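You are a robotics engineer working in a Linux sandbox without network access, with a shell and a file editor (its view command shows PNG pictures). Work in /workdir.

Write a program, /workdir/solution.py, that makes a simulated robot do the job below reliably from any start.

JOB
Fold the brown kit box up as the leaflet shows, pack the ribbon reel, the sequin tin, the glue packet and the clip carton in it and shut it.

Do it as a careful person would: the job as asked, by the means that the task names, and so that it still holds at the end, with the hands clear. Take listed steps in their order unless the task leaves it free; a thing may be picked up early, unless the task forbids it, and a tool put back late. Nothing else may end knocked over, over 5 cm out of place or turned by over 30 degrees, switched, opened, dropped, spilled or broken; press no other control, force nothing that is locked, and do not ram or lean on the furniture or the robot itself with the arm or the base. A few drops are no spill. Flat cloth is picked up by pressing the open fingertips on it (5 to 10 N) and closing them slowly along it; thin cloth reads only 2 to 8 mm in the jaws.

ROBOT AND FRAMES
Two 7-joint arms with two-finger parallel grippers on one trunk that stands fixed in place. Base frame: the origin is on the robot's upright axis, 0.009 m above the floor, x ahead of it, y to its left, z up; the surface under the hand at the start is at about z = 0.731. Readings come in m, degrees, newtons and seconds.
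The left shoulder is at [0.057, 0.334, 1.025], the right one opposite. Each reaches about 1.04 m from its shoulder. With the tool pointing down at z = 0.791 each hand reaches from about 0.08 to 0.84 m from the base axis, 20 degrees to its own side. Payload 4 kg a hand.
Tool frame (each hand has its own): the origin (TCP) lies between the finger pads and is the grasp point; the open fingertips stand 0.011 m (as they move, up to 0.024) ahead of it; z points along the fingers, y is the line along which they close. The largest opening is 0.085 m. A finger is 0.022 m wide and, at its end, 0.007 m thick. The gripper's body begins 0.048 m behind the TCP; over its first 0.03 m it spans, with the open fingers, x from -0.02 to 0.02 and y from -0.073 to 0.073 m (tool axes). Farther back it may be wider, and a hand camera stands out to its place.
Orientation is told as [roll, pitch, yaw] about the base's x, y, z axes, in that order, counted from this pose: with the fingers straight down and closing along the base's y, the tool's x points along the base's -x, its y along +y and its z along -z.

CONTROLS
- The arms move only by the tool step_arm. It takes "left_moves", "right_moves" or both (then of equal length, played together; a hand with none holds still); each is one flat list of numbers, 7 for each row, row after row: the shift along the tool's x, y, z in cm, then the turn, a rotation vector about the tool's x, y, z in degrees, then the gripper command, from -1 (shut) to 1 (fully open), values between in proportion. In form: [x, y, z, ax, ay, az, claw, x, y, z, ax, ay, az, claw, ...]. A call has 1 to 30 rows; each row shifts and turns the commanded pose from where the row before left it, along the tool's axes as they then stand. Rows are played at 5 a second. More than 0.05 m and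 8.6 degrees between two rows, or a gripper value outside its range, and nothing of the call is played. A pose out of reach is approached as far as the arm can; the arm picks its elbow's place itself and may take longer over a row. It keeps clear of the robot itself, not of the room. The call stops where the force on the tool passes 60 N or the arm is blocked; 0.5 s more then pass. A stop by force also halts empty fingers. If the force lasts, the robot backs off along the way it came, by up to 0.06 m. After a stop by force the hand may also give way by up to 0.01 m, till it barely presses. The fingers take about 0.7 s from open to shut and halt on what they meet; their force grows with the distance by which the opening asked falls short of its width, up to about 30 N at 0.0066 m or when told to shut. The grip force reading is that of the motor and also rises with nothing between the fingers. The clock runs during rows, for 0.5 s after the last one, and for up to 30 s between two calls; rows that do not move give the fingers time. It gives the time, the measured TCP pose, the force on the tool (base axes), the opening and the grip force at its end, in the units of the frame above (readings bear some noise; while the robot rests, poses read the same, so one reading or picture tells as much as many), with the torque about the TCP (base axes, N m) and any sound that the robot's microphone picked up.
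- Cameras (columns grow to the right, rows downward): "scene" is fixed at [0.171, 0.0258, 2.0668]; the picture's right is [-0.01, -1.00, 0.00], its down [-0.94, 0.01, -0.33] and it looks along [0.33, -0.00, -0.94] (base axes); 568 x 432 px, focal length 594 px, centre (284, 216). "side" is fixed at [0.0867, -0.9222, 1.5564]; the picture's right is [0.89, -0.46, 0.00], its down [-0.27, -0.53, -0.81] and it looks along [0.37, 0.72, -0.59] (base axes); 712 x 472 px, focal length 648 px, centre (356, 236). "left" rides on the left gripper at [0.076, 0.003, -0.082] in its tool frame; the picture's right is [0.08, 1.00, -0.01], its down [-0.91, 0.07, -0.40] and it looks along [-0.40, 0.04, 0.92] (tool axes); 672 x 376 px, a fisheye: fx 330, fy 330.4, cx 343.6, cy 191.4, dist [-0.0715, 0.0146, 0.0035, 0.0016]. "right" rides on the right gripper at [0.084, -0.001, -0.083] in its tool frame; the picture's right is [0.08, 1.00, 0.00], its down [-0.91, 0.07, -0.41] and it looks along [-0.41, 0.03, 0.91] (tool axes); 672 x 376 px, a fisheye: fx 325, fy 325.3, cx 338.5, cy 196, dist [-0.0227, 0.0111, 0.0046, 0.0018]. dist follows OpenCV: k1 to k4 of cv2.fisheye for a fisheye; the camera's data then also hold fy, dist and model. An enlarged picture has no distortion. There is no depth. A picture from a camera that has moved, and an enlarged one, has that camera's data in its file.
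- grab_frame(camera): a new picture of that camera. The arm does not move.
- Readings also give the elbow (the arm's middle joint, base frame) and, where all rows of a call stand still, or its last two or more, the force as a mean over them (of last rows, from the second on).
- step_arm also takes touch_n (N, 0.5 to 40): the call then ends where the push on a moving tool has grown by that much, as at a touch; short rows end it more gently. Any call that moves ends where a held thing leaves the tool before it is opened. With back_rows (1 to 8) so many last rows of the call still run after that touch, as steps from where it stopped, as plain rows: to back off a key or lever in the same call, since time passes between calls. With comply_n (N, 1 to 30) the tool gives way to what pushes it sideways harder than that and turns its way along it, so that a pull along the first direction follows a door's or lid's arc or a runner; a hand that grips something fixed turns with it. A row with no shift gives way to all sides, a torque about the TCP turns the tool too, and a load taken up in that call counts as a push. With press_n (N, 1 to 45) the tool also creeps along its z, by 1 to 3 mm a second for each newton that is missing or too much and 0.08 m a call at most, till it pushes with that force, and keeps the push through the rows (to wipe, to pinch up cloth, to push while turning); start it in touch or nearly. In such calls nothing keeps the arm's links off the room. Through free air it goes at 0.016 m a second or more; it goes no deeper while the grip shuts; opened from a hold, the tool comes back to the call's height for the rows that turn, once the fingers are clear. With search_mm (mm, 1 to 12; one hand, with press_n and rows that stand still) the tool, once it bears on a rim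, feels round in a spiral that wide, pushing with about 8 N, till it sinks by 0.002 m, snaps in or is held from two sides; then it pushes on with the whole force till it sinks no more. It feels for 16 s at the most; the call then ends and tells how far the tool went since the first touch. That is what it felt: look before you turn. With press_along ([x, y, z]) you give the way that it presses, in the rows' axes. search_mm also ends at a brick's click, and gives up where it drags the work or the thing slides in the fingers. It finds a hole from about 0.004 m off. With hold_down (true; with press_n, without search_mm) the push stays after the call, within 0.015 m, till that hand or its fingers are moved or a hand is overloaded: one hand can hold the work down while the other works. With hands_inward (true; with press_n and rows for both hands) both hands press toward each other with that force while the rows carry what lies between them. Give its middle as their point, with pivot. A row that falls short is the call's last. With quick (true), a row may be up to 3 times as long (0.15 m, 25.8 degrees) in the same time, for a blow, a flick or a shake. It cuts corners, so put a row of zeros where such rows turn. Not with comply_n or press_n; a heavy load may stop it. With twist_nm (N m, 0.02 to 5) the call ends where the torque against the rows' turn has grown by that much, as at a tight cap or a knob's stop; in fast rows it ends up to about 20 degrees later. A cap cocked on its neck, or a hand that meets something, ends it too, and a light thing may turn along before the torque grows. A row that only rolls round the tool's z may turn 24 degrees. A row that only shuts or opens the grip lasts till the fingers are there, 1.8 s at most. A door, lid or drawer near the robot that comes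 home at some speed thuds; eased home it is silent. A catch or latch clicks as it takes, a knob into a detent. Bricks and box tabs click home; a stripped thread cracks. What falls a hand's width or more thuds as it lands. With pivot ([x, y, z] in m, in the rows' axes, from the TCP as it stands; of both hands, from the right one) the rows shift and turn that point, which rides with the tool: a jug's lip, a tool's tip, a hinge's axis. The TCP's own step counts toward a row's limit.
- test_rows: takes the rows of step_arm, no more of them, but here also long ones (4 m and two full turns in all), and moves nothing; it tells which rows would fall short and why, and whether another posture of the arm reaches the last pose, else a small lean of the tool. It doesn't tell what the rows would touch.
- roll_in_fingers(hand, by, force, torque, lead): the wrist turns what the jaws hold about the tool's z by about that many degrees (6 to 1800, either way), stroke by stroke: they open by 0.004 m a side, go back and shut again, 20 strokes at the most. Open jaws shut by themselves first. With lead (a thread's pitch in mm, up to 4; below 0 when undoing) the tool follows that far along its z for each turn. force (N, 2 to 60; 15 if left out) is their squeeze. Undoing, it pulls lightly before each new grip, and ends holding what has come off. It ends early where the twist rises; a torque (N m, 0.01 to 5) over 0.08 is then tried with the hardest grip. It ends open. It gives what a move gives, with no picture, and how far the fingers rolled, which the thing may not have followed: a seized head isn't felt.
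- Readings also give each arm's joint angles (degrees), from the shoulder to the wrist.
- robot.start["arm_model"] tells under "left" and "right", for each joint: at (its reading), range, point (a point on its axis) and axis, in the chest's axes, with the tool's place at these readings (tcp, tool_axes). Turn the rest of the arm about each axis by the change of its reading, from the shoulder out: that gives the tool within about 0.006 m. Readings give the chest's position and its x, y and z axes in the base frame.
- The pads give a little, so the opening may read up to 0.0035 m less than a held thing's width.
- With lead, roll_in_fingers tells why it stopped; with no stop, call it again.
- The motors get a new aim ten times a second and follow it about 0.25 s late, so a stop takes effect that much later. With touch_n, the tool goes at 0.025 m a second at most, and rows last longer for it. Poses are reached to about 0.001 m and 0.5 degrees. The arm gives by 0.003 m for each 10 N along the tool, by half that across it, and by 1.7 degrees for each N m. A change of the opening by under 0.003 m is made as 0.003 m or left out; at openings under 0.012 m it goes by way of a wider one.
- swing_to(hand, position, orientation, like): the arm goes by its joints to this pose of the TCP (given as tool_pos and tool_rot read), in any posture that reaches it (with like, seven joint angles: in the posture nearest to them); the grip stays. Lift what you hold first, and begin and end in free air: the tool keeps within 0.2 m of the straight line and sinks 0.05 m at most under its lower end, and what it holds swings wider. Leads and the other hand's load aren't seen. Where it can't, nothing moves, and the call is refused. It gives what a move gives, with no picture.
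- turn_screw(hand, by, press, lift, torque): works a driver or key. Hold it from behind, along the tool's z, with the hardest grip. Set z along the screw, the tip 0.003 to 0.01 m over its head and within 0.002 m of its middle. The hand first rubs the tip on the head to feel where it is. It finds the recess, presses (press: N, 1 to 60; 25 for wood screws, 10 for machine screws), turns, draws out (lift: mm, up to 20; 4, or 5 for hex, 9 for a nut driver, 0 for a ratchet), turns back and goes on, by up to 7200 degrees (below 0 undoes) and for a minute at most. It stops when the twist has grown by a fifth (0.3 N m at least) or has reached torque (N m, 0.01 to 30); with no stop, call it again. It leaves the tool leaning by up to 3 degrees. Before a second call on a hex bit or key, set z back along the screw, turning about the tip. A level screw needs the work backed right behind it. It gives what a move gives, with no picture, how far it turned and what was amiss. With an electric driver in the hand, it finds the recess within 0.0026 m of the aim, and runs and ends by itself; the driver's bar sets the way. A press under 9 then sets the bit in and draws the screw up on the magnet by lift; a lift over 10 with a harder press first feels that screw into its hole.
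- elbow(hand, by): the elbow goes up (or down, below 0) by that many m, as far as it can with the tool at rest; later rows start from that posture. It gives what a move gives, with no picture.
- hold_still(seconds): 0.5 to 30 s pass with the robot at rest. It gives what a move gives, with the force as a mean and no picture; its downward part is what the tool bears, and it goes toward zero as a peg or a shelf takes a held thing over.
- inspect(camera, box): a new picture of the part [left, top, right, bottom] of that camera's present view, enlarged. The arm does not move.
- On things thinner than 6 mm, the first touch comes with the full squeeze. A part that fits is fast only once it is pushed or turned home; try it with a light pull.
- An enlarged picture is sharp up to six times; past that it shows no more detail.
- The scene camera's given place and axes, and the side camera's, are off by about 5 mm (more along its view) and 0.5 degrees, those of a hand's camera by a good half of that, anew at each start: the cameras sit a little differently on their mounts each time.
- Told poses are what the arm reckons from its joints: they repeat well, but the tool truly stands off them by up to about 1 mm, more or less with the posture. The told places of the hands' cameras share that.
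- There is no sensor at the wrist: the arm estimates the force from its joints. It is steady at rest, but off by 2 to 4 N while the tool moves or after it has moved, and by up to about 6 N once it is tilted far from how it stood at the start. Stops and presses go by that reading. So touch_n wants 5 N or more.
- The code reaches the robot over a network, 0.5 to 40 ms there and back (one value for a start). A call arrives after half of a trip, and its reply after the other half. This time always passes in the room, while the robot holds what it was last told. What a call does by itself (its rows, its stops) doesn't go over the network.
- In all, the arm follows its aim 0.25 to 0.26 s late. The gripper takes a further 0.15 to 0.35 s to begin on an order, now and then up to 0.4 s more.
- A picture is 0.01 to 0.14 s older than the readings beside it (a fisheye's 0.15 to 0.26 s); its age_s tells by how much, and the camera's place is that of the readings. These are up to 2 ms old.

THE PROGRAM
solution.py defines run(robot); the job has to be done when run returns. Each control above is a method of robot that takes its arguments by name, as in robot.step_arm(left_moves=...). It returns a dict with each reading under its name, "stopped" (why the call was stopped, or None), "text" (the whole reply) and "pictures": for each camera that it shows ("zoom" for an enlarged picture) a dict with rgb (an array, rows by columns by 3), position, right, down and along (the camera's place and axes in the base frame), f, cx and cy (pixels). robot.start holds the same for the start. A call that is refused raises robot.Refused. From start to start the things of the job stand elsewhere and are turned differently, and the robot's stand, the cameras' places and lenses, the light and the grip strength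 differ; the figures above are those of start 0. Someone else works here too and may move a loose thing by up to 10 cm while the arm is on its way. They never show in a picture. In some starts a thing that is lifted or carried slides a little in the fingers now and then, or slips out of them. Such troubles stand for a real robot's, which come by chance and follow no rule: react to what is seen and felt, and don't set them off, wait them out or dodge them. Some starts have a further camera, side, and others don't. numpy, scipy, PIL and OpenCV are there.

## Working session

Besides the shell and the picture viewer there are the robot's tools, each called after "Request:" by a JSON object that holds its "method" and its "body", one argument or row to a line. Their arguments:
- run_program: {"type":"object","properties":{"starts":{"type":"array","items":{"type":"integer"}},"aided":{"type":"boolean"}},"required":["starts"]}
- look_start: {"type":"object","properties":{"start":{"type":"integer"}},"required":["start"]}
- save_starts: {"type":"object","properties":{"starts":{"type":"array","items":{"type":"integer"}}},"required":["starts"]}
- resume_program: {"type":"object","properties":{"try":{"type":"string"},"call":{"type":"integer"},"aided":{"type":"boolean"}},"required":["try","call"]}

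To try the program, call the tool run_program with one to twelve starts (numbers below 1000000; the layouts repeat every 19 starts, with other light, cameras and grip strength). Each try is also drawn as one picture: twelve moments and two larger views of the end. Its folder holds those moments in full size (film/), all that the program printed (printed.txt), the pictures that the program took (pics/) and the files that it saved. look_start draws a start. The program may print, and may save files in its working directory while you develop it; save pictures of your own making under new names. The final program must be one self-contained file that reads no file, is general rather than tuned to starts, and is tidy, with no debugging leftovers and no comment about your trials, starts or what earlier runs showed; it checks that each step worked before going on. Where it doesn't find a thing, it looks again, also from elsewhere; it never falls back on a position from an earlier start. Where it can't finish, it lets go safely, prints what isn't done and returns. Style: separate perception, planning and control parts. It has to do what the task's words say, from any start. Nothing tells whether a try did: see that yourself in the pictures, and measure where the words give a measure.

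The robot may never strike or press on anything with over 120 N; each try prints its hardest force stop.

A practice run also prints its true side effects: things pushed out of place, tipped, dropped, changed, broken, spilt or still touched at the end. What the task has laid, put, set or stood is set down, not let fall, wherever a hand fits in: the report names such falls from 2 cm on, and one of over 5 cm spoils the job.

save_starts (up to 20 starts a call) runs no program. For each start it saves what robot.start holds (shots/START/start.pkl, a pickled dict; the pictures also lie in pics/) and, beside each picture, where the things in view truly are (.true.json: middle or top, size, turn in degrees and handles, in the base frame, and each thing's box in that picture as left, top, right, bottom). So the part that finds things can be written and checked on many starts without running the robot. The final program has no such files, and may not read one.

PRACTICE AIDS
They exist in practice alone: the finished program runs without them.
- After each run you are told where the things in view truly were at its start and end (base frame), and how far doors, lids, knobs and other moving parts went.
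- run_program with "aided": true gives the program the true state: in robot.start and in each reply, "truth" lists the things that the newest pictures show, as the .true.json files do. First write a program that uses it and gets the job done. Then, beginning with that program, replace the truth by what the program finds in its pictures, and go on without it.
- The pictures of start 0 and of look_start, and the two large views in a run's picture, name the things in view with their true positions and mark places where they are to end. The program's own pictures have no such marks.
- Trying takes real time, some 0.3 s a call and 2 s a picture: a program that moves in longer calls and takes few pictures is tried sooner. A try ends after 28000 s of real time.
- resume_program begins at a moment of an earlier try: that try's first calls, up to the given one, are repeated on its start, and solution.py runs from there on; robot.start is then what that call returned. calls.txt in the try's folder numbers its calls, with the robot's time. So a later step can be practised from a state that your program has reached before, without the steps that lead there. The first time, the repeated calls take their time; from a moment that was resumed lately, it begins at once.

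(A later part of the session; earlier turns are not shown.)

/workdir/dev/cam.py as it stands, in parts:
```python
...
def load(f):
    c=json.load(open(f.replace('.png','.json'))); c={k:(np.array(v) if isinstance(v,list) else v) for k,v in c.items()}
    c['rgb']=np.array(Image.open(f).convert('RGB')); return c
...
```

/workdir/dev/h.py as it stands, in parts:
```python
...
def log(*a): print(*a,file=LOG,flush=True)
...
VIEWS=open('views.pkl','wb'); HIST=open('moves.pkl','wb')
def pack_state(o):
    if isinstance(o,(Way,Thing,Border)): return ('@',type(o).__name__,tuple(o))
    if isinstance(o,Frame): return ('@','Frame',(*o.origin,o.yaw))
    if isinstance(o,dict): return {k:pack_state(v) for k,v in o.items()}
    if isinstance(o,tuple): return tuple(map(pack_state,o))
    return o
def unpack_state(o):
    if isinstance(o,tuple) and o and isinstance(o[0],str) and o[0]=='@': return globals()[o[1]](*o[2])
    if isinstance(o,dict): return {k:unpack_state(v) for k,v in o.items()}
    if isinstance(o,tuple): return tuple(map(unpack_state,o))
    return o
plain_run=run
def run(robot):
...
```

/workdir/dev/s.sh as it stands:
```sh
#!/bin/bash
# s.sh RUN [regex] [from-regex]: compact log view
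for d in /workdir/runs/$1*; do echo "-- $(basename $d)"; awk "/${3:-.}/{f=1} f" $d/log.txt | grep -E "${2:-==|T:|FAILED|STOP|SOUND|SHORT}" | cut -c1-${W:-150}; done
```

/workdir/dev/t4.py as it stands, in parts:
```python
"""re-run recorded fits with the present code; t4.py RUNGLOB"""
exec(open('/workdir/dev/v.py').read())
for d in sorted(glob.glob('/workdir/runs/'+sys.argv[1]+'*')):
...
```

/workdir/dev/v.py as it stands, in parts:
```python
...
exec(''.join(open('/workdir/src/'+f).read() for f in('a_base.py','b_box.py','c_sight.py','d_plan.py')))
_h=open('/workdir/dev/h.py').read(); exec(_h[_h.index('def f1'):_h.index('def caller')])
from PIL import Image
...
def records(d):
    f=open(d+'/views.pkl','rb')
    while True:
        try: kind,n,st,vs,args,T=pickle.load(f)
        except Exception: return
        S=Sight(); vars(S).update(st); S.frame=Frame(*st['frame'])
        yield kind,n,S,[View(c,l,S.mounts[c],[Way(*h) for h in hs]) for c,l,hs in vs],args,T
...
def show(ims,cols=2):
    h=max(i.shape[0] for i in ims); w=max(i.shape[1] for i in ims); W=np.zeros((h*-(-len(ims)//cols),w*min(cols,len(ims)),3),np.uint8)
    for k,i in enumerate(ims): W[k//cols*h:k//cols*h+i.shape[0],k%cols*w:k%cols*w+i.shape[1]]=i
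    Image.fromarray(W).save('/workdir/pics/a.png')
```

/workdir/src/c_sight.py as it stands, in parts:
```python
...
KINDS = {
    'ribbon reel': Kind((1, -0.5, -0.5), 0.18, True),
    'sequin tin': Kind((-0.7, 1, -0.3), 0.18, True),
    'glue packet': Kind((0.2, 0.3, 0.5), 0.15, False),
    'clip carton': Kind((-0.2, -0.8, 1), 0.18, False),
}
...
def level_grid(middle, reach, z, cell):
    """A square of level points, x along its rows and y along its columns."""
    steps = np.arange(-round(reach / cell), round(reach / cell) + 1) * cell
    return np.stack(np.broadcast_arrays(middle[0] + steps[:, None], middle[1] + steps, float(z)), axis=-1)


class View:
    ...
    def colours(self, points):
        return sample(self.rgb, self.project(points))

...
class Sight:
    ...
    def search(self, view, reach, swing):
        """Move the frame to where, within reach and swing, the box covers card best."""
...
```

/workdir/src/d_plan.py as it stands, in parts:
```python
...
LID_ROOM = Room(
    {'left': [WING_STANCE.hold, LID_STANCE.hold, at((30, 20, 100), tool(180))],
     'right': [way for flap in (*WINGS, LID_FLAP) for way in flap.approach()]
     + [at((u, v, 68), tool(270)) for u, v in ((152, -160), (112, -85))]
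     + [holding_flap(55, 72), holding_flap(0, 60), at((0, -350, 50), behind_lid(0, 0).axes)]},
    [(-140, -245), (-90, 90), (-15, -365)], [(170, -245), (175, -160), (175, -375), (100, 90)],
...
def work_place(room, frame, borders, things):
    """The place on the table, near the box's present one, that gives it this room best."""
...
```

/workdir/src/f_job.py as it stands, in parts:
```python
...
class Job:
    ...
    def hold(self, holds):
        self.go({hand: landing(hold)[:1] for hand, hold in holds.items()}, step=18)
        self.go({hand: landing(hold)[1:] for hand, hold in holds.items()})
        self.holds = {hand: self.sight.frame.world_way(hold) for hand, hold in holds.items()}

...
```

```bash
cd /workdir && W=150 dev/s.sh 055_start63 'fit|==|FAILED| z ' '== 0' | head -70; W=150 dev/s.sh 055_start69 '.' '== 4' | head -50
```

```text
-- 055_start63
== 0 find the blank call 0 t=0
  #3 fit 1.00 568.6,135.8,-11.0 err -3.1,-7.9,-0.2
  #20 fit 0.99 570.9,143.2,-11.2 
  z 740.1 None
== 1 fold the sides call 21 t=31
  #25 fit 0.99 571.4,143.6,-11.3 err 0.4,-0.2,-0.2
  #33 fit 0.99 535.0,117.0,-11.9 err 0.4,-0.4,-0.3
  #41 fit 0.99 530.1,114.3,-12.1 err 0.6,-0.3,-0.3
  #46 fit 0.99 529.8,114.6,-11.9 err 0.3,-0.1,-0.2
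  #59 fit 1.00 530.6,114.3,-12.4 err -0.1,-0.3,-0.2 S-=85(+1)
  #59 fit 0.90 530.4,114.4,-12.5 err -0.2,-0.2,-0.3 S-=327(+244)
  #59 fit 0.89 530.5,114.4,-12.4 err -0.2,-0.2,-0.3 S-=-32(-116)
  #70 fit 0.98 528.4,113.9,-11.1 err 0.1,-0.3,-0.2 S+=84(+2) S-=84(+1)
  #70 fit 1.00 528.2,114.0,-11.2 err -0.1,-0.3,-0.2 S+=444(+362) S-=85(+1)
  #70 fit 0.88 529.4,114.0,-10.8 err 1.1,-0.3,0.2 S+=-43(-125) S-=84
== 2 fold the ears call 71 t=118
  #79 fit 1.00 528.9,114.2,-10.7 err 1.0,-0.1,0.0 S+=81(+3) S-=84
  #79 fit 0.83 528.5,114.0,-10.9 err 0.6,-0.2,-0.1 S+=81(+3) S-=84
  #87 fit 1.00 528.6,114.4,-10.8 err 0.7,0.1,-0.1 S+=80(+2) S-=80
  #87 fit 0.84 529.1,114.1,-10.7 err 1.1,-0.2,0.1 S+=81(+3) S-=80
  #92 fit 0.99 528.1,113.4,-11.1 err 0.1,-0.9,-0.4 S+=80(+3) S-=80
  #102 fit 1.00 527.3,113.8,-10.8 err -0.7,-0.5,-0.1 S+=79 S-=81(+2)
  #102 fit 0.84 528.7,113.3,-11.2 err 0.7,-1.0,-0.5 S+=82(+3) S-=79
  #110 fit 1.00 527.9,113.6,-11.1 err -0.0,-0.7,-0.3 S+=80(+1) S-=82
  #110 fit 0.85 527.3,113.7,-10.9 err -0.7,-0.6,-0.2 S+=79 S-=84(+2)
== 3 fold the front wall call 111 t=185
  #116 fit 0.90 527.3,115.0,-11.0 err -0.7,0.8,-0.3 S+=81(+2) S-=83
  #126 fit 0.87 527.3,115.2,-11.2 err -0.7,1.0,-0.5 S+=81(+2) C=26(+2) S-=83(+1)
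  #126 fit 0.87 527.3,115.2,-11.2 err -0.7,1.0,-0.5 S+=81(+2) C=26(+2) S-=83(+1)
  #156 fit 0.99 528.2,114.7,-11.1 err 0.1,-1.1,-0.3 S+=91(+2) A=89 C=90(+2) S-=91(+1)
  #156 fit 0.77 528.3,115.0,-11.1 err 0.2,-0.8,-0.3 S+=91(+2) A=51(-39) C=70(-18) S-=90
  #156 fit 0.60 529.2,119.2,-11.1 err 1.2,3.4,-0.4 S+=91(+2) A=50(-39) C=55(-33) S-=90
  #156 fit 0.67 529.2,119.2,-11.1 err 1.2,3.4,-0.4 S+=91(+2) A=-0(-89) C=26(-62) S-=90
== 4 fold the wings and the flap call 157 t=258
  #159 fit 1.00 528.0,115.5,-11.0 
  #163 fit 0.94 528.5,114.9,-11.1 err 0.6,-0.8,-0.2
  #171 fit 0.96 514.1,119.4,-5.4 err 0.1,-1.2,-0.1
  #175 fit 0.96 514.4,119.4,-5.6 err 0.5,-0.9,-0.2
  #183 fit 0.97 512.4,119.6,-4.9 err 0.6,-1.3,-0.0
  #187 fit 0.95 512.6,120.0,-4.9 err 0.7,-1.0,-0.0
  #195 fit 0.96 511.2,120.4,-4.3 err 0.0,-0.8,0.0
FAILED Trouble('the box would not slide into reach') 
== 4 fold the wings and the flap call 198 t=307
  #200 fit 1.00 511.2,121.2,-4.4 
  #204 fit 0.94 511.4,120.4,-4.4 err 0.2,-0.8,-0.1
  #212 fit 0.95 509.8,120.4,-4.1 err 0.3,-1.1,-0.3
  #216 fit 0.94 510.1,120.6,-4.1 err 0.6,-0.7,-0.2
  #224 fit 0.96 509.3,120.4,-3.9 err 0.3,-1.2,-0.0
  #228 fit 0.96 509.6,120.6,-4.0 err 0.5,-1.0,-0.1
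  #236 fit 0.95 509.4,120.8,-3.9 err -0.0,-0.8,-0.1
FAILED Trouble('the box would not slide into reach') 
== 4 fold the wings and the flap call 239 t=352
  #241 fit 1.00 509.4,121.6,-3.9 
  #245 fit 0.97 509.7,120.8,-3.9 err 0.2,-0.8,-0.1
  #249 fit 1.00 509.6,120.4,-3.8 err -0.0,-1.1,-0.0
  #262 fit 1.00 508.5,120.0,-3.4 err -0.1,-1.2,-0.0 W-=101(+1)
  #262 fit 1.00 508.5,120.0,-3.4 err 0.0,-1.2,-0.1 W-=101(+1)
  #262 fit 0.84 508.1,120.0,-3.3 err -0.4,-1.2,0.0 W-=-62(-162)
  #273 fit 1.00 509.7,120.1,-4.0 err 0.6,-1.1,-0.1 W+=98(+2) W-=101(+1)
  #273 fit 0.99 509.1,120.2,-3.9 err 0.0,-1.1,-0.0 W+=97 W-=101(+1)
  #273 fit 0.82 510.3,120.0,-4.1 err 1.3,-1.2,-0.3 W+=-60(-157) W-=100
  #284 fit 1.00 509.9,119.9,-4.0 err 0.9,-1.2,-0.2 W+=98(+2) F=64(+2) W-=101(+1)
  #284 fit 1.00 509.9,119.9,-4.0 err 0.9,-1.2,-0.2 W+=98(+2) F=64(+2) W-=101(+1)
  #284 fit 0.70 509.3,119.8,-3.9 err 0.4,-1.3,-0.1 W+=98(+1) F=17(-45) W-=101(+2)
== 5 fold the back wall call 285 t=441
  #290 fit 1.00 509.7,119.8,-4.1 err 0.7,-1.7,-0.1
  #300 fit 1.00 509.7,119.3,-3.7 err 0.2,-1.4,-0.1 K=21
  #300 fit 1.00 509.7,119.4,-3.7 err 0.2,-1.4,-0.1 K=21
  #300 fit 1.00 509.8,119.3,-3.7 err 0.3,-1.4,-0.1 K=21
-- 055_start69
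== 4 fold the wings and the flap call 161 t=259
#162 overview:67 |l -59,518,272 |r -235,-507,269
  #163 fit 0.98 545.1,20.2,9.8 
  #163 scene ribbon reel: 525.0,305.0,-90.0,47.4,47.4 err 2.0,-2.0,0.0,-0.6,-0.6
  #163 scene sequin tin: 608.8,286.4,-63.4,47.9,42.5 err 0.8,-2.6,0.0,2.9,-2.5
  #163 scene glue packet: 519.9,-369.8,-76.0,55.2,44.1 err -2.1,2.2,-1.0,1.2,1.1
  #163 scene clip carton: 607.1,-396.1,-85.6,62.1,41.3 err -0.9,5.9,-0.6,5.1,4.3
#164 slide_box:142 |l 1,30,122 |r -0,-209,119
  #167 fit 0.96 546.6,19.4,9.6 err 0.1,0.1,-0.1
#168 hold:38 |l 1.8,28.9,14.2 |r -0.4,-208.8,11.3
#169 hold:39 |l 0.9,29.2,4.3 f=2,0,-7 |r -0.5,-209.0,2.6 f=2,-1,-9
#170 slide_box:149 |l 1.3,36.6,4.2 f=2,4,-7 |r -14.5,-202.1,2.8 f=-3,1,-8
#171 let_go:44 |l 1,29,81 |r -1,-210,79
#172 slide_box:142 |l 1,29,122 |r -0,-210,119
#174 look:77 left T: box -0.2,-1.1,1.3
  #175 fit 0.90 543.8,25.4,7.2 err -0.2,0.1,-0.2
#176 take:51 |r -0,-260,129
#177 take:52 |l 2,-199,112
FAILED Refused('it found no way there; nothing moved') y", line 964, in take
    self.arms.spread('left')
    ~~~~~~~~~~~~~~~~^^^^^^^^
  File "solution.py", line 853, in spread
    self.reading = self.robot.swing_to(hand=hand, position=self.reading[hand + '_tool_pos'],
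                   ~~~~~~~~~~~~~~~~~~~^^^^^^^^^^^^^^^^^^^^^^^^^^^^^^^^^^^^^^^^^^^^^^^^^^^^^^
                                       orientation=self.reading[hand + '_tool_rot'], like=joints.tolist())
                                       ^^^^^^^^^^^^^^^^^^^^^^^^^^^^^^^^^^^^^^^^^^^^^^^^^^^^^^^^^^^^^^^^^^^
  File "solution.py", line 1452, in call
    r=getattr(s.r,name)(**kw); DEV.n+=1; who=caller(); o=f'#{DEV.n} {who}'; F=DEV.job.sight.frame
           ~~~~~~~~~~~~^^
Refused: it found no way there; nothing moved
#178 withdraw:471 |l 2,-200,217
#179 withdraw:471 |l 4,-203,232 f=4,-1,-14 |r -2,-261,207 f=1,0,16
== 4 fold the wings and the flap call 180 t=288
#181 overview:67 |l -79,509,271 |r -211,-522,269
  #182 fit 1.00 542.7,26.1,7.3 
  #182 scene ribbon reel: 524.0,304.0,-90.0,49.4,49.4 err 1.0,-3.0,0.0,1.4,1.4
  #182 scene sequin tin: 609.5,286.5,-45.0,45.2,41.0 err 1.5,-2.5,0.0,0.2,-4.0
  #182 scene glue packet: 519.9,-369.8,-76.0,55.2,44.1 err -2.1,2.2,-1.0,1.2,1.1
  #182 scene clip carton: 607.1,-396.0,-85.6,62.3,41.3 err -0.9,6.0,-0.6,5.3,4.3
#183 slide_box:142 |l 2,30,122 |r -0,-209,119
  #186 fit 0.91 544.1,25.2,7.1 err 0.1,-0.0,-0.2
#187 take:51 |r -1,-259,130
#188 take:52 |l 1,-201,112
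FAILED Refused('it found no way there; nothing moved') y", line 964, in take
    self.arms.spread('left')
```

```bash
cd /workdir && cat > dev/t5.py <<'E'
exec(open('/workdir/dev/v.py').read())
ims=[]
for d,N,name in [a.split(':') for a in sys.argv[1:]]:
    for kind,n,S,vs,args,T in records('runs/'+d):
        if kind=='find' and n==int(N) and name in args[0]:
            v=vs[0]; nm,near,reach,cell=args
            pts=level_grid(near,100,near[2],200/375); c=v.colours(pts); sh=np.log(c+6)@KINDS[nm].colour
            g=np.nan_to_num((sh-np.nanmin(sh))/(np.nanmax(sh)-np.nanmin(sh))*255); print(d,np.nanmin(sh),np.nanmax(sh))
            ims.append(np.hstack([v.rgb[:375],np.repeat(g[:375,:,None],3,2)[::-1,::-1]]).astype(np.uint8)); break
show(ims,1)
E
python3 dev/t5.py 055_start60:330:sequin 055_start67:370:sequin 055_start63:316:reel; W=150 dev/s.sh 055_start67 . '#290' | head -12;  W=150 dev/s.sh 055_start63 'reel' '#390' | head -32
```

```text
055_start60 -0.24022057056426988 0.8320348739624026
055_start67 -0.2655512690544127 0.8249689102172855
055_start63 -0.17065072059631348 0.9602644443511963
-- 055_start67
-- 055_start63
  #392 left ribbon reel: none
  #394 scene ribbon reel: 495.0,435.0,-90.0,55.4,51.4 err 0.0,-5.0,0.0,3.4,-0.6
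  #399 left ribbon reel: 494.5,439.5,-90.0,47.7,47.7 err -0.5,-0.5,0.0,-4.3,-4.3
  #402 left ribbon reel: 498.0,438.0,-90.0,51.7,51.7 err 3.0,-2.0,0.0,-0.3,-0.3
  #415 left ribbon reel: none
  #417 scene ribbon reel: 481.0,144.0,0.0,47.4,45.4 err 1.0,0.0,0.0,-4.6,-6.6
  #422 left ribbon reel: none
  #424 scene ribbon reel: 481.0,144.0,0.0,47.4,45.4 err 1.0,0.0,0.0,-4.6,-6.6
  #429 left ribbon reel: none
  #431 scene ribbon reel: 481.0,144.0,0.0,47.4,45.4 err 1.0,0.0,0.0,-4.6,-6.6
  #436 left ribbon reel: none
FAILED Trouble('the ribbon reel could not be put in the box') 
```

View /workdir/pics/a.png

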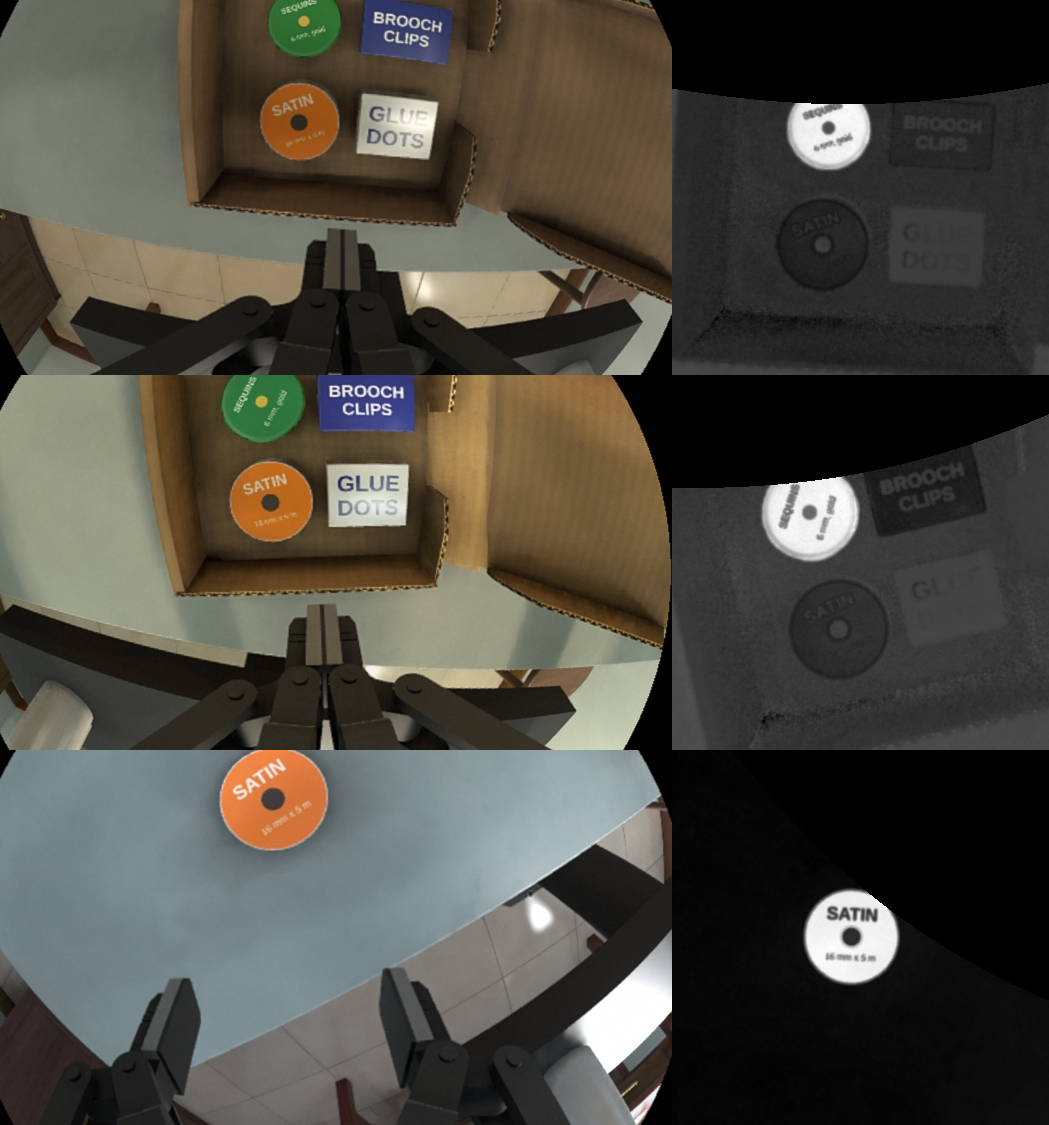

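```bash
cd /workdir && grep -E '#(28[6-9]|29[0-7]) ' runs/055_start67/log.txt | cut -c1-150; echo; grep -E '#(16[0-9]|17[0-9]|18[0-3]) ' runs/055_start63/log.txt | grep -v scene| cut -c1-150; echo; awk '/#188/{f=1} f' runs/055_start69/log.txt | grep -E '^#|fit|==' | head -24 | cut -c1-150
cat > /tmp/t.py <<'E'
exec(open('/workdir/dev/v.py').read())
_h=open('/workdir/dev/h.py').read(); exec(_h[_h.index('def pack_state'):_h.index('plain_run=run')])
st=pickle.load(open('runs/055_start63/state4.pkl','rb')); J=unpack_state(st['job']); S=unpack_state(st['sight'])
g=work_place(LID_ROOM,S['frame'],J['borders'],J['things'].values()); print(g.origin,g.yaw, S['frame'].origin,S['frame'].yaw)
E
python3 /tmp/t.py; grep -H ' z ' runs/05[45]*/log.txt; for d in runs/055*; do echo $d $(grep -c 'slide_box:149' $d/log.txt); done
```

```text
#286 pick:346 |l 50,269,91 w=63.7 g=0
  #288 left sequin tin: 472.5,297.0,0.0,49.7,48.7 err -1.5,0.0,0.0,-1.3,-2.3
#289 pick:351 |l 104.5,240.4,40.8 w=63.7 g=0
  #291 left sequin tin: 474.0,297.0,0.0,51.7,48.7 err 0.0,0.0,0.0,0.7,-2.3
#292 pick:354 |l 104.2,239.9,4.0 w=63.7 g=0
#293 pick:356 |l 104.0,240.0,4.4 w=50.8 g=0
#295 put:375 |l 59.8,129.7,67.6 w=46.9 g=0 STOP in row 10 (left hand): the held thing left the tool; the c
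#296 overview:67 |l 87,472,269 |r -152,-539,270
  #297 fit 1.00 424.2,40.4,13.2 
  #297 scene sequin tin: 455.0,199.0,0.0,51.4,47.4 err -2.0,-1.0,0.0,0.4,-3.6
  #297 scene glue packet: 435.6,-354.6,-54.5,61.8,43.7 err -2.4,5.4,1.5,9.8,2.7
  #297 scene clip carton: 514.2,-376.7,54.5,61.8,47.2 err -3.8,7.3,-0.5,1.8,8.2

#160 slide_box:142 |l 0,29,120 |r 1,-211,120
  #163 fit 0.94 528.5,114.9,-11.1 err 0.6,-0.8,-0.2
#164 hold:38 |l 0.1,29.0,12.3 |r 0.4,-210.1,11.8
#165 hold:39 |l 0.2,29.1,5.0 f=-0,-1,-8 |r 0.7,-209.9,5.4 f=1,-1,-11
#166 slide_box:149 |l -36.6,28.7,5.0 f=-6,-4,-9 |r 7.5,-206.8,5.0 f=5,2,-11
#167 let_go:44 |l -0,29,80 |r 0,-211,78
#168 slide_box:142 |l -1,29,120 |r 0,-211,119
#170 look:77 left T: box 18.0,-0.9,-5.3
  #171 fit 0.96 514.1,119.4,-5.4 err 0.1,-1.2,-0.1
#172 slide_box:142 |l -1,30,120 |r 1,-211,119
  #175 fit 0.96 514.4,119.4,-5.6 err 0.5,-0.9,-0.2
#176 hold:38 |l 0.1,29.2,12.1 |r 1.4,-211.0,11.7
#177 hold:39 |l 0.1,28.8,4.7 f=2,-2,-11 |r 1.3,-210.7,5.2 f=1,0,-14
#178 slide_box:149 |l -19.2,29.6,5.1 f=-6,-2,-8
#179 let_go:44 |l -0,29,80 |r 0,-211,79
#180 slide_box:142 |l -0,30,120 |r 2,-211,119
#182 look:77 left T: box 15.9,-0.6,-4.9
  #183 fit 0.97 512.4,119.6,-4.9 err 0.6,-1.3,-0.0

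#188 take:52 |l 1,-201,112
#189 withdraw:471 |l 2,-202,217
#190 withdraw:471 |l 3,-204,233 f=2,-1,-14 |r -2,-260,207 f=3,0,15
== 4 fold the wings and the flap call 191 t=307
#192 overview:67 |l -80,508,272 |r -210,-522,269
  #193 fit 1.00 542.7,26.1,7.3 
#194 slide_box:142 |l 2,29,121 |r -0,-210,119
  #197 fit 0.96 544.1,25.2,7.1 err 0.1,-0.2,-0.3
#198 take:51 |r -0,-260,129
#199 take:52 |l 1,-201,113
  #202 fit 1.00 543.5,24.2,7.3 err -0.4,-1.0,-0.0
#203 hold:38 |l 1.6,-200.2,12.5
#204 hold:39 |l 1.8,-199.7,5.6 f=2,-1,-26
#205 lift:155 |r -128,-245,79
#206 lift:156 |r -128.0,-244.4,3.0
#207 lift:159 |l 1.6,-200.0,6.0 f=-11,-2,-28 |r -120.7,-245.4,-1.6 f=19,-1,-7
#208 lift:159 |l 1.6,-200.1,5.9 f=-4,-2,-27 |r -91.2,-245.3,36.6 f=9,-1,-12
#209 lift:159 |r -136.7,-245.0,45.5
#210 fold:180 |r -54.7,-244.5,9.6 f=6,-0,-6
#212 fold:182 |r -116.8,-244.5,15.9
#213 check:163 |r -1,-260,130
#215 look:77 right T: W-=96
  #215 fit 1.00 543.3,23.8,7.4 err -0.3,-1.4,-0.0 W-=97(+1)
  #215 fit 1.00 543.2,23.8,7.4 err -0.4,-1.4,0.0 W-=97(+1)
[509.4 120.8 740.1] -3.8702680507730327 [509.4 120.8 740.1] -3.8702680507730327
runs/054_start1/log.txt:  z 733.0 None
runs/054_start2/log.txt:  z 748.0 None
runs/054_start7/log.txt:  z 741.2 None
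runs/054_start9/log.txt:  z 735.0 None
runs/055_start57/log.txt:  z 730.6 None
runs/055_start60/log.txt:  z 735.8 None
runs/055_start61/log.txt:  z 729.5 None
runs/055_start63/log.txt:  z 740.1 None
runs/055_start65/log.txt:  z 738.6 None
runs/055_start67/log.txt:  z 733.3 None
runs/055_start68/log.txt:  z 734.3 None
runs/055_start69/log.txt:  z 732.2 None
runs/055_start57 3
runs/055_start60 3
runs/055_start61 5
runs/055_start63 8
runs/055_start65 4
runs/055_start67 3
runs/055_start68 6
runs/055_start69 3
```

```bash
cd /workdir && cat > dev/t6.py <<'E'
import sys,glob,re,numpy as np
for d in sorted(sum((glob.glob(f'/workdir/runs/{a}*') for a in sys.argv[1:]),[])):
    last=None; pend=None; hold={}
    for l in open(d+'/log.txt'):
        m=re.search(r'fit \S+ (\S+),(\S+),(\S+)',l)
        P={h:(np.array(eval(p)),np.array(eval(f or '0,0,0'))) for h,p,f in re.findall(r'\|(.) (\S+)(?: f=(\S+))?',l)}
        if ' hold:' in l: hold.update(P)
        if m:
            F=[float(x) for x in m.groups()]
            if pend:
                o=d[-11:]
                for h in 'lr':
                    p0=hold[h][0][:2]@[1,1j]; p1,f=pend.get(h,hold[h]); c=p1[:2]@[1,1j]-p0
                    a=(F[0]+1j*F[1]+p0*np.exp(1j*np.radians(F[2]))-last[0]-1j*last[1])/np.exp(1j*np.radians(last[2]))-p0
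                    o+=f' |{h} moved {c.real:4.0f},{c.imag:4.0f} box {a.real:4.0f},{a.imag:4.0f} T={np.hypot(*f[:2]):3.1f} N={-f[2]:2.0f}'
                print(o); pend=None
            last=F
        if 'slide_box' in l and 'f=' in l and P and max(p[0][2] for p in P.values())<12: pend=P
E
python3 dev/t6.py 054 055
```

```text
/054_start1 |l moved   20,  40 box   21,  36 T=5.8 N=10 |r moved   79,  46 box   64,  40 T=5.8 N=11
/054_start1 |l moved    2,   4 box    2,   3 T=5.0 N=10 |r moved   15,   4 box   11,   3 T=6.1 N=12
/054_start2 |l moved   -7,   3 box   -3,   3 T=5.1 N=11 |r moved   50,   9 box   25,   5 T=10.0 N=11
/054_start2 |l moved   -5,   0 box   -2,   1 T=3.2 N=11 |r moved   30,   2 box   20,   1 T=10.0 N=16
/054_start2 |l moved    4,  13 box    7,  12 T=1.0 N= 8 |r moved  130,  47 box   89,  26 T=8.9 N=12
/054_start2 |l moved   -5,   1 box   -3,   0 T=4.1 N=10 |r moved   46,   5 box   24,   2 T=7.1 N=10
/054_start2 |l moved   -2,   0 box   -0,  -0 T=5.1 N=11 |r moved   22,   1 box   13,   0 T=7.1 N=12
/054_start9 |l moved  -24, -18 box  -14, -13 T=6.4 N=11 |r moved   22, -13 box   16, -11 T=7.6 N=12
/054_start9 |l moved  -12,  -3 box   -5,  -2 T=4.2 N= 9 |r moved    7,  -3 box    4,  -2 T=7.3 N=12
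/054_start9 |l moved  -30,  37 box  -25,  33 T=6.7 N=12 |r moved  -28,  38 box  -23,  33 T=3.6 N=12
/054_start9 |l moved   -4,   4 box   -4,   4 T=7.2 N=10 |r moved   -4,   4 box   -4,   4 T=3.6 N=12
055_start57 |l moved  -42, -60 box  -33, -52 T=6.4 N=12 |r moved   -8, -59 box   -9, -51 T=6.1 N=14
055_start57 |l moved  -10,  -7 box   -7,  -5 T=6.7 N=11 |r moved   -0,  -6 box   -0,  -5 T=8.0 N=13
055_start57 |l moved   -9,  -0 box   -9,  -0 T=4.1 N=11 |r moved  -22,   0 box  -18,   0 T=7.0 N=14
055_start60 |l moved  -12,   3 box   -9,   2 T=6.3 N=11 |r moved   -5,   3 box   -5,   3 T=3.6 N=10
055_start60 |l moved   -9,   1 box   -8,   1 T=3.2 N=12 |r moved  -39,   3 box  -28,   2 T=7.3 N=10
055_start60 |l moved    0,   0 box   -0,   0 T=2.2 N=13 |r moved  -11,   1 box   -3,   0 T=8.0 N=12
055_start61 |l moved   14, -37 box    7, -30 T=7.2 N=10 |r moved  -83, -18 box  -63, -20 T=9.2 N=12
055_start61 |l moved    9,  -4 box    5,  -4 T=8.1 N=11 |r moved  -20,  -3 box  -14,  -3 T=10.0 N=12
055_start61 |l moved  -60,  -5 box  -37,   3 T=5.8 N= 9 |r moved   60,  25 box   41,  16 T=6.4 N=11
055_start61 |l moved  -24,  -0 box  -13,   0 T=6.1 N=10 |r moved   22,   3 box   15,   2 T=5.7 N=11
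055_start61 |l moved  -11,   0 box   -4,   1 T=6.3 N= 9 |r moved    5,   1 box    4,   1 T=6.7 N=14
055_start63 |l moved  -35, -38 box  -30, -33 T=6.7 N=11 |r moved  -37, -37 box  -33, -33 T=7.1 N=13
055_start63 |l moved   -4,  -3 box   -4,  -4 T=7.1 N=10 |r moved   -4,  -3 box   -5,  -4 T=7.2 N=12
055_start63 |l moved  -37,  -0 box  -18,   2 T=7.2 N= 9 |r moved    7,   3 box    6,   3 T=5.4 N=11
055_start63 |l moved  -19,   1 box   -2,   0 T=6.3 N= 8 |r moved    0,   0 box    1,   0 T=1.0 N=14
055_start63 |l moved  -17,  -0 box   -2,   0 T=5.1 N= 8 |r moved    0,   0 box    1,   0 T=1.0 N=13
055_start63 |l moved  -15,  -1 box   -2,  -0 T=6.1 N= 9 |r moved   -1,   0 box   -0,  -0 T=3.2 N=16
055_start63 |l moved  -14,  -0 box   -1,  -0 T=4.5 N=10 |r moved    0,   0 box   -0,  -0 T=1.4 N=16
055_start63 |l moved  -13,  -1 box   -0,   0 T=7.1 N=10 |r moved    0,   0 box    0,   0 T=2.0 N=17
055_start65 |l moved   26,  -8 box   17,  -7 T=7.0 N=10 |r moved  -16,  -6 box  -12,  -5 T=6.1 N=12
055_start65 |l moved    7,  -1 box    4,  -1 T=6.1 N= 9 |r moved   -4,  -1 box   -3,  -1 T=6.1 N=10
055_start65 |l moved   24,  48 box   23,  44 T=4.5 N=11 |r moved   88,  58 box   70,  48 T=5.8 N=10
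055_start65 |l moved    2,   4 box    2,   4 T=3.2 N=11 |r moved   19,   6 box   13,   4 T=6.3 N=12
055_start67 |l moved  -29,  -9 box  -17,  -7 T=7.3 N=13 |r moved   -2,  -8 box   -2,  -7 T=4.2 N=14
055_start67 |l moved  -13,  -1 box   -4,  -1 T=6.1 N=12 |r moved    0,   0 box   -1,  -1 T=2.0 N=12
055_start67 |l moved   -9,  17 box   -8,  15 T=2.2 N=10 |r moved  -23,  17 box  -19,  15 T=7.8 N=12
055_start68 |l moved   44, -20 box   26, -13 T=5.1 N=11 |r moved  -60,   1 box  -35,  -5 T=6.3 N=10
055_start68 |l moved   20,  -2 box   10,  -1 T=6.0 N=13 |r moved  -26,   2 box  -14,   0 T=6.1 N=11
055_start68 |l moved   10,  -0 box    5,  -0 T=4.1 N=12 |r moved  -13,  -0 box   -7,   0 T=7.1 N=11
055_start68 |l moved  -58,   4 box  -39,   9 T=5.0 N= 9 |r moved   72,  41 box   46,  24 T=2.8 N= 7
055_start68 |l moved  -21,   1 box  -12,   2 T=6.1 N= 8 |r moved   30,   7 box   18,   4 T=3.0 N= 6
055_start68 |l moved   -9,   0 box   -5,   1 T=6.0 N= 8 |r moved   13,   2 box    7,   1 T=4.1 N= 8
055_start69 |l moved  -54,  -7 box  -37,  -4 T=8.0 N=10 |r moved  -12,  -4 box  -11,  -3 T=2.0 N=12
055_start69 |l moved  -18,  -1 box   -8,  -0 T=7.1 N= 9 |r moved    0,   0 box   -0,  -0 T=2.2 N= 9
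055_start69 |l moved    0,   7 box   -1,   6 T=4.5 N= 7 |r moved  -14,   7 box  -11,   7 T=3.2 N= 8
```

```bash
cd /workdir && grep -E '#(37[6-9]|38[0-9]|39[0-3]) ' runs/055_start67/log.txt | cut -c1-150; for s in 57 61 69; do W=170 dev/s.sh 055_start$s 'tuck|later' '== 7'; done;  W=170 dev/s.sh 055_start 'roll_home:25[12]|SOUND' '== 3'
```

```text
#376 pick:343 |r -39,-279,215
#377 pick:344 |l -26,21,217 w=67.9 g=0
#378 pick:346 |l -27,20,90 w=67.9 g=0
  #380 left sequin tin: 450.8,68.3,-45.0,50.9,50.2 err -1.2,-0.7,0.0,-0.1,-0.8
#381 pick:351 |l 30.8,19.4,39.9 w=67.9 g=0
  #383 left sequin tin: 449.3,70.3,-45.0,52.3,50.9 err -2.7,1.3,0.0,1.3,-0.1
#384 pick:354 |l 31.1,19.8,20.2 w=65.5 g=0 STOP in row 7 (left hand): the force on the tool changed by as 
#385 pick:359 |l 31,21,80 w=65.1 g=0
#386 pick:346 |l -12,66,90 w=68.3 g=0
  #388 left sequin tin: 451.1,70.5,-50.2,51.1,49.2 err -0.9,1.5,0.0,0.1,-1.8
#389 pick:351 |l 32.4,23.2,38.8 w=65.1 g=0
  #391 left sequin tin: 449.1,70.0,-90.0,51.7,50.7 err -2.9,1.0,0.0,0.7,-0.3
#392 pick:354 |l 31.4,22.1,20.2 w=65.1 g=0 STOP in row 7 (left hand): the force on the tool changed by as 
#393 pick:359 |l 31,22,80 w=65.1 g=0
-- 055_start57
#376 tuck_flap:433 |l 0.2,124.9,60.7 T: K=90 L=65 BE+=90 BE-=90
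#378 tuck_flap:434 |r -0.2,-55.3,53.1 w=79.4 g=1 T: L=69 box 1.6,3.3,-0.3
#380 tuck_flap:435 |l 0.6,83.1,55.0 T: F=106
#382 tuck_flap:437 |l 0.9,86.4,56.0 |r -0.6,-51.0,48.4 f=-2,1,-8 w=80.3 g=2 T: K=86 L=84 F=98
#384 tuck_flap:439 |l 0,179,132 |r -1.5,-52.0,45.5 f=-1,3,-5 w=79.4 g=0 T: L=86 F=91
#386 tuck_flap:440 |r -0.9,-50.8,43.2 f=0,2,-5 w=79.4 g=0 T: L=91 F=88 box 1.5,7.7,-0.0
later [('lid flap', 84.9), ('lid', 94.8)]
later [('lid flap', 84.9), ('lid', 94.8)]
later [('lid flap', 84.9), ('lid', 94.8)]
-- 055_start61
#373 tuck_flap:433 |l -0.2,125.6,59.4 T: K=90 L=64 BE+=90 BE-=90
#375 tuck_flap:434 |r 1.9,-55.5,53.0 w=78.4 g=1 T: L=69 box 0.4,5.0,-0.1
#377 tuck_flap:435 |l -0.5,84.3,54.7 T: L=68 F=106
#379 tuck_flap:437 |l 0.2,88.1,56.2 |r 2.2,-52.1,49.1 f=-1,3,-5 w=80.0 g=2 T: K=86 L=83 F=99
#381 tuck_flap:439 |l 0,181,130 |r 0.7,-52.3,45.4 w=78.4 g=1 T: L=86 F=91
#383 tuck_flap:440 |r 0.8,-50.7,43.1 w=78.4 g=0 T: K=89 L=90 box -0.3,8.1,-0.4
later [('lid flap', 86.1), ('lid', 93.8)]
later [('lid flap', 86.1), ('lid', 93.8)]
later [('lid flap', 86.1), ('lid', 93.8)]
-- 055_start69
#383 tuck_flap:433 |l -0.1,124.4,60.2 T: K=90 L=64 BE+=90 BE-=90
#385 tuck_flap:434 |r -0.6,-53.9,52.4 w=78.9 g=1 T: L=68 box 0.6,3.8,-0.4
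#387 tuck_flap:435 |l 0.2,83.7,54.6 |r 0.7,-55.2,53.4 f=3,1,-4 w=78.9 g=2 T: K=90 F=104
#389 tuck_flap:437 |l 0.2,87.1,56.7 |r 0.3,-52.1,47.7 f=0,2,-6 w=79.6 g=2 T: K=86 L=83 F=98
#391 tuck_flap:439 |l 0,180,130 |r -0.7,-51.0,45.1 w=78.9 g=0 T: L=85 F=91 box 0.4,6.4,0.0
#393 tuck_flap:440 |r -1.6,-50.2,41.4 w=78.9 g=0 T: K=88 L=90 F=89
later [('lid flap', 84.9), ('lid', 94.8)]
later [('lid flap', 84.9), ('lid', 94.8)]
later [('lid flap', 84.9), ('lid', 94.8)]
-- 055_start57
#173 roll_home:251 |l -20.6,84.5,52.2 f=-0,-1,-33 |r -22.8,71.7,9.0 T: B=74 C=105
#175 roll_home:252 |r -0,-170,128 T:
#177 fold_front:266 |l -20.1,83.7,50.6 f=0,-8,-35 SOUND click, click
-- 055_start60
#139 roll_home:251 |l -22.7,85.7,51.6 f=-3,-4,-32 |r -23.7,71.5,10.0 T: B=74 C=105
#141 roll_home:252 |r -1,-170,129 T:
#143 fold_front:266 |l -22.2,85.4,50.6 f=-1,-8,-34 SOUND click, click
-- 055_start61
#153 roll_home:251 |l -21.3,84.2,52.2 f=1,-4,-30 |r -24.2,71.8,12.6 f=-1,4,-3 T: B=74 C=106
#155 roll_home:252 |r -0,-170,129 T: C=105
#157 fold_front:266 |l -21.0,83.8,50.6 f=-0,-8,-31 SOUND click, click
-- 055_start63
#147 roll_home:251 |l -21.8,83.4,52.2 f=-2,-2,-30 |r -22.7,70.5,10.3 T: B=74 C=104
#149 roll_home:252 |r 0,-171,129 T:
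#151 fold_front:266 |l -21.3,82.9,50.9 f=1,-3,-31 SOUND click, click
-- 055_start65
#147 roll_home:251 |l -22.9,83.6,51.7 f=0,-0,-31 |r -24.0,69.6,9.5 T: B=75 C=105
#149 roll_home:252 |r -1,-170,128 T: C=104
#151 fold_front:266 |l -23.0,82.5,50.7 f=4,-4,-35 SOUND click, click
-- 055_start67
#171 roll_home:251 |l -23.4,85.1,52.2 f=-3,-1,-29 |r -21.8,72.0,9.7 T: B=74 C=105
#173 roll_home:252 |r -0,-169,129 T:
#175 fold_front:266 |l -23.3,84.7,50.6 f=-3,-10,-32 SOUND click, click
-- 055_start68
#163 roll_home:251 |l -22.6,82.2,52.6 f=1,3,-35 |r -24.4,69.9,12.0 T: B=75 C=105
#165 roll_home:252 |r -1,-170,131 T: C=104
#167 fold_front:266 |l -22.2,81.2,50.5 f=0,1,-35 SOUND click, click
-- 055_start69
#151 roll_home:251 |l -22.1,87.1,49.9 f=2,-3,-28 |r -22.6,71.8,10.5 T: B=74 C=105
#153 roll_home:252 |r -1,-170,130 T:
#155 fold_front:266 |l -21.0,86.7,50.2 f=-0,-12,-33 SOUND click, click
```

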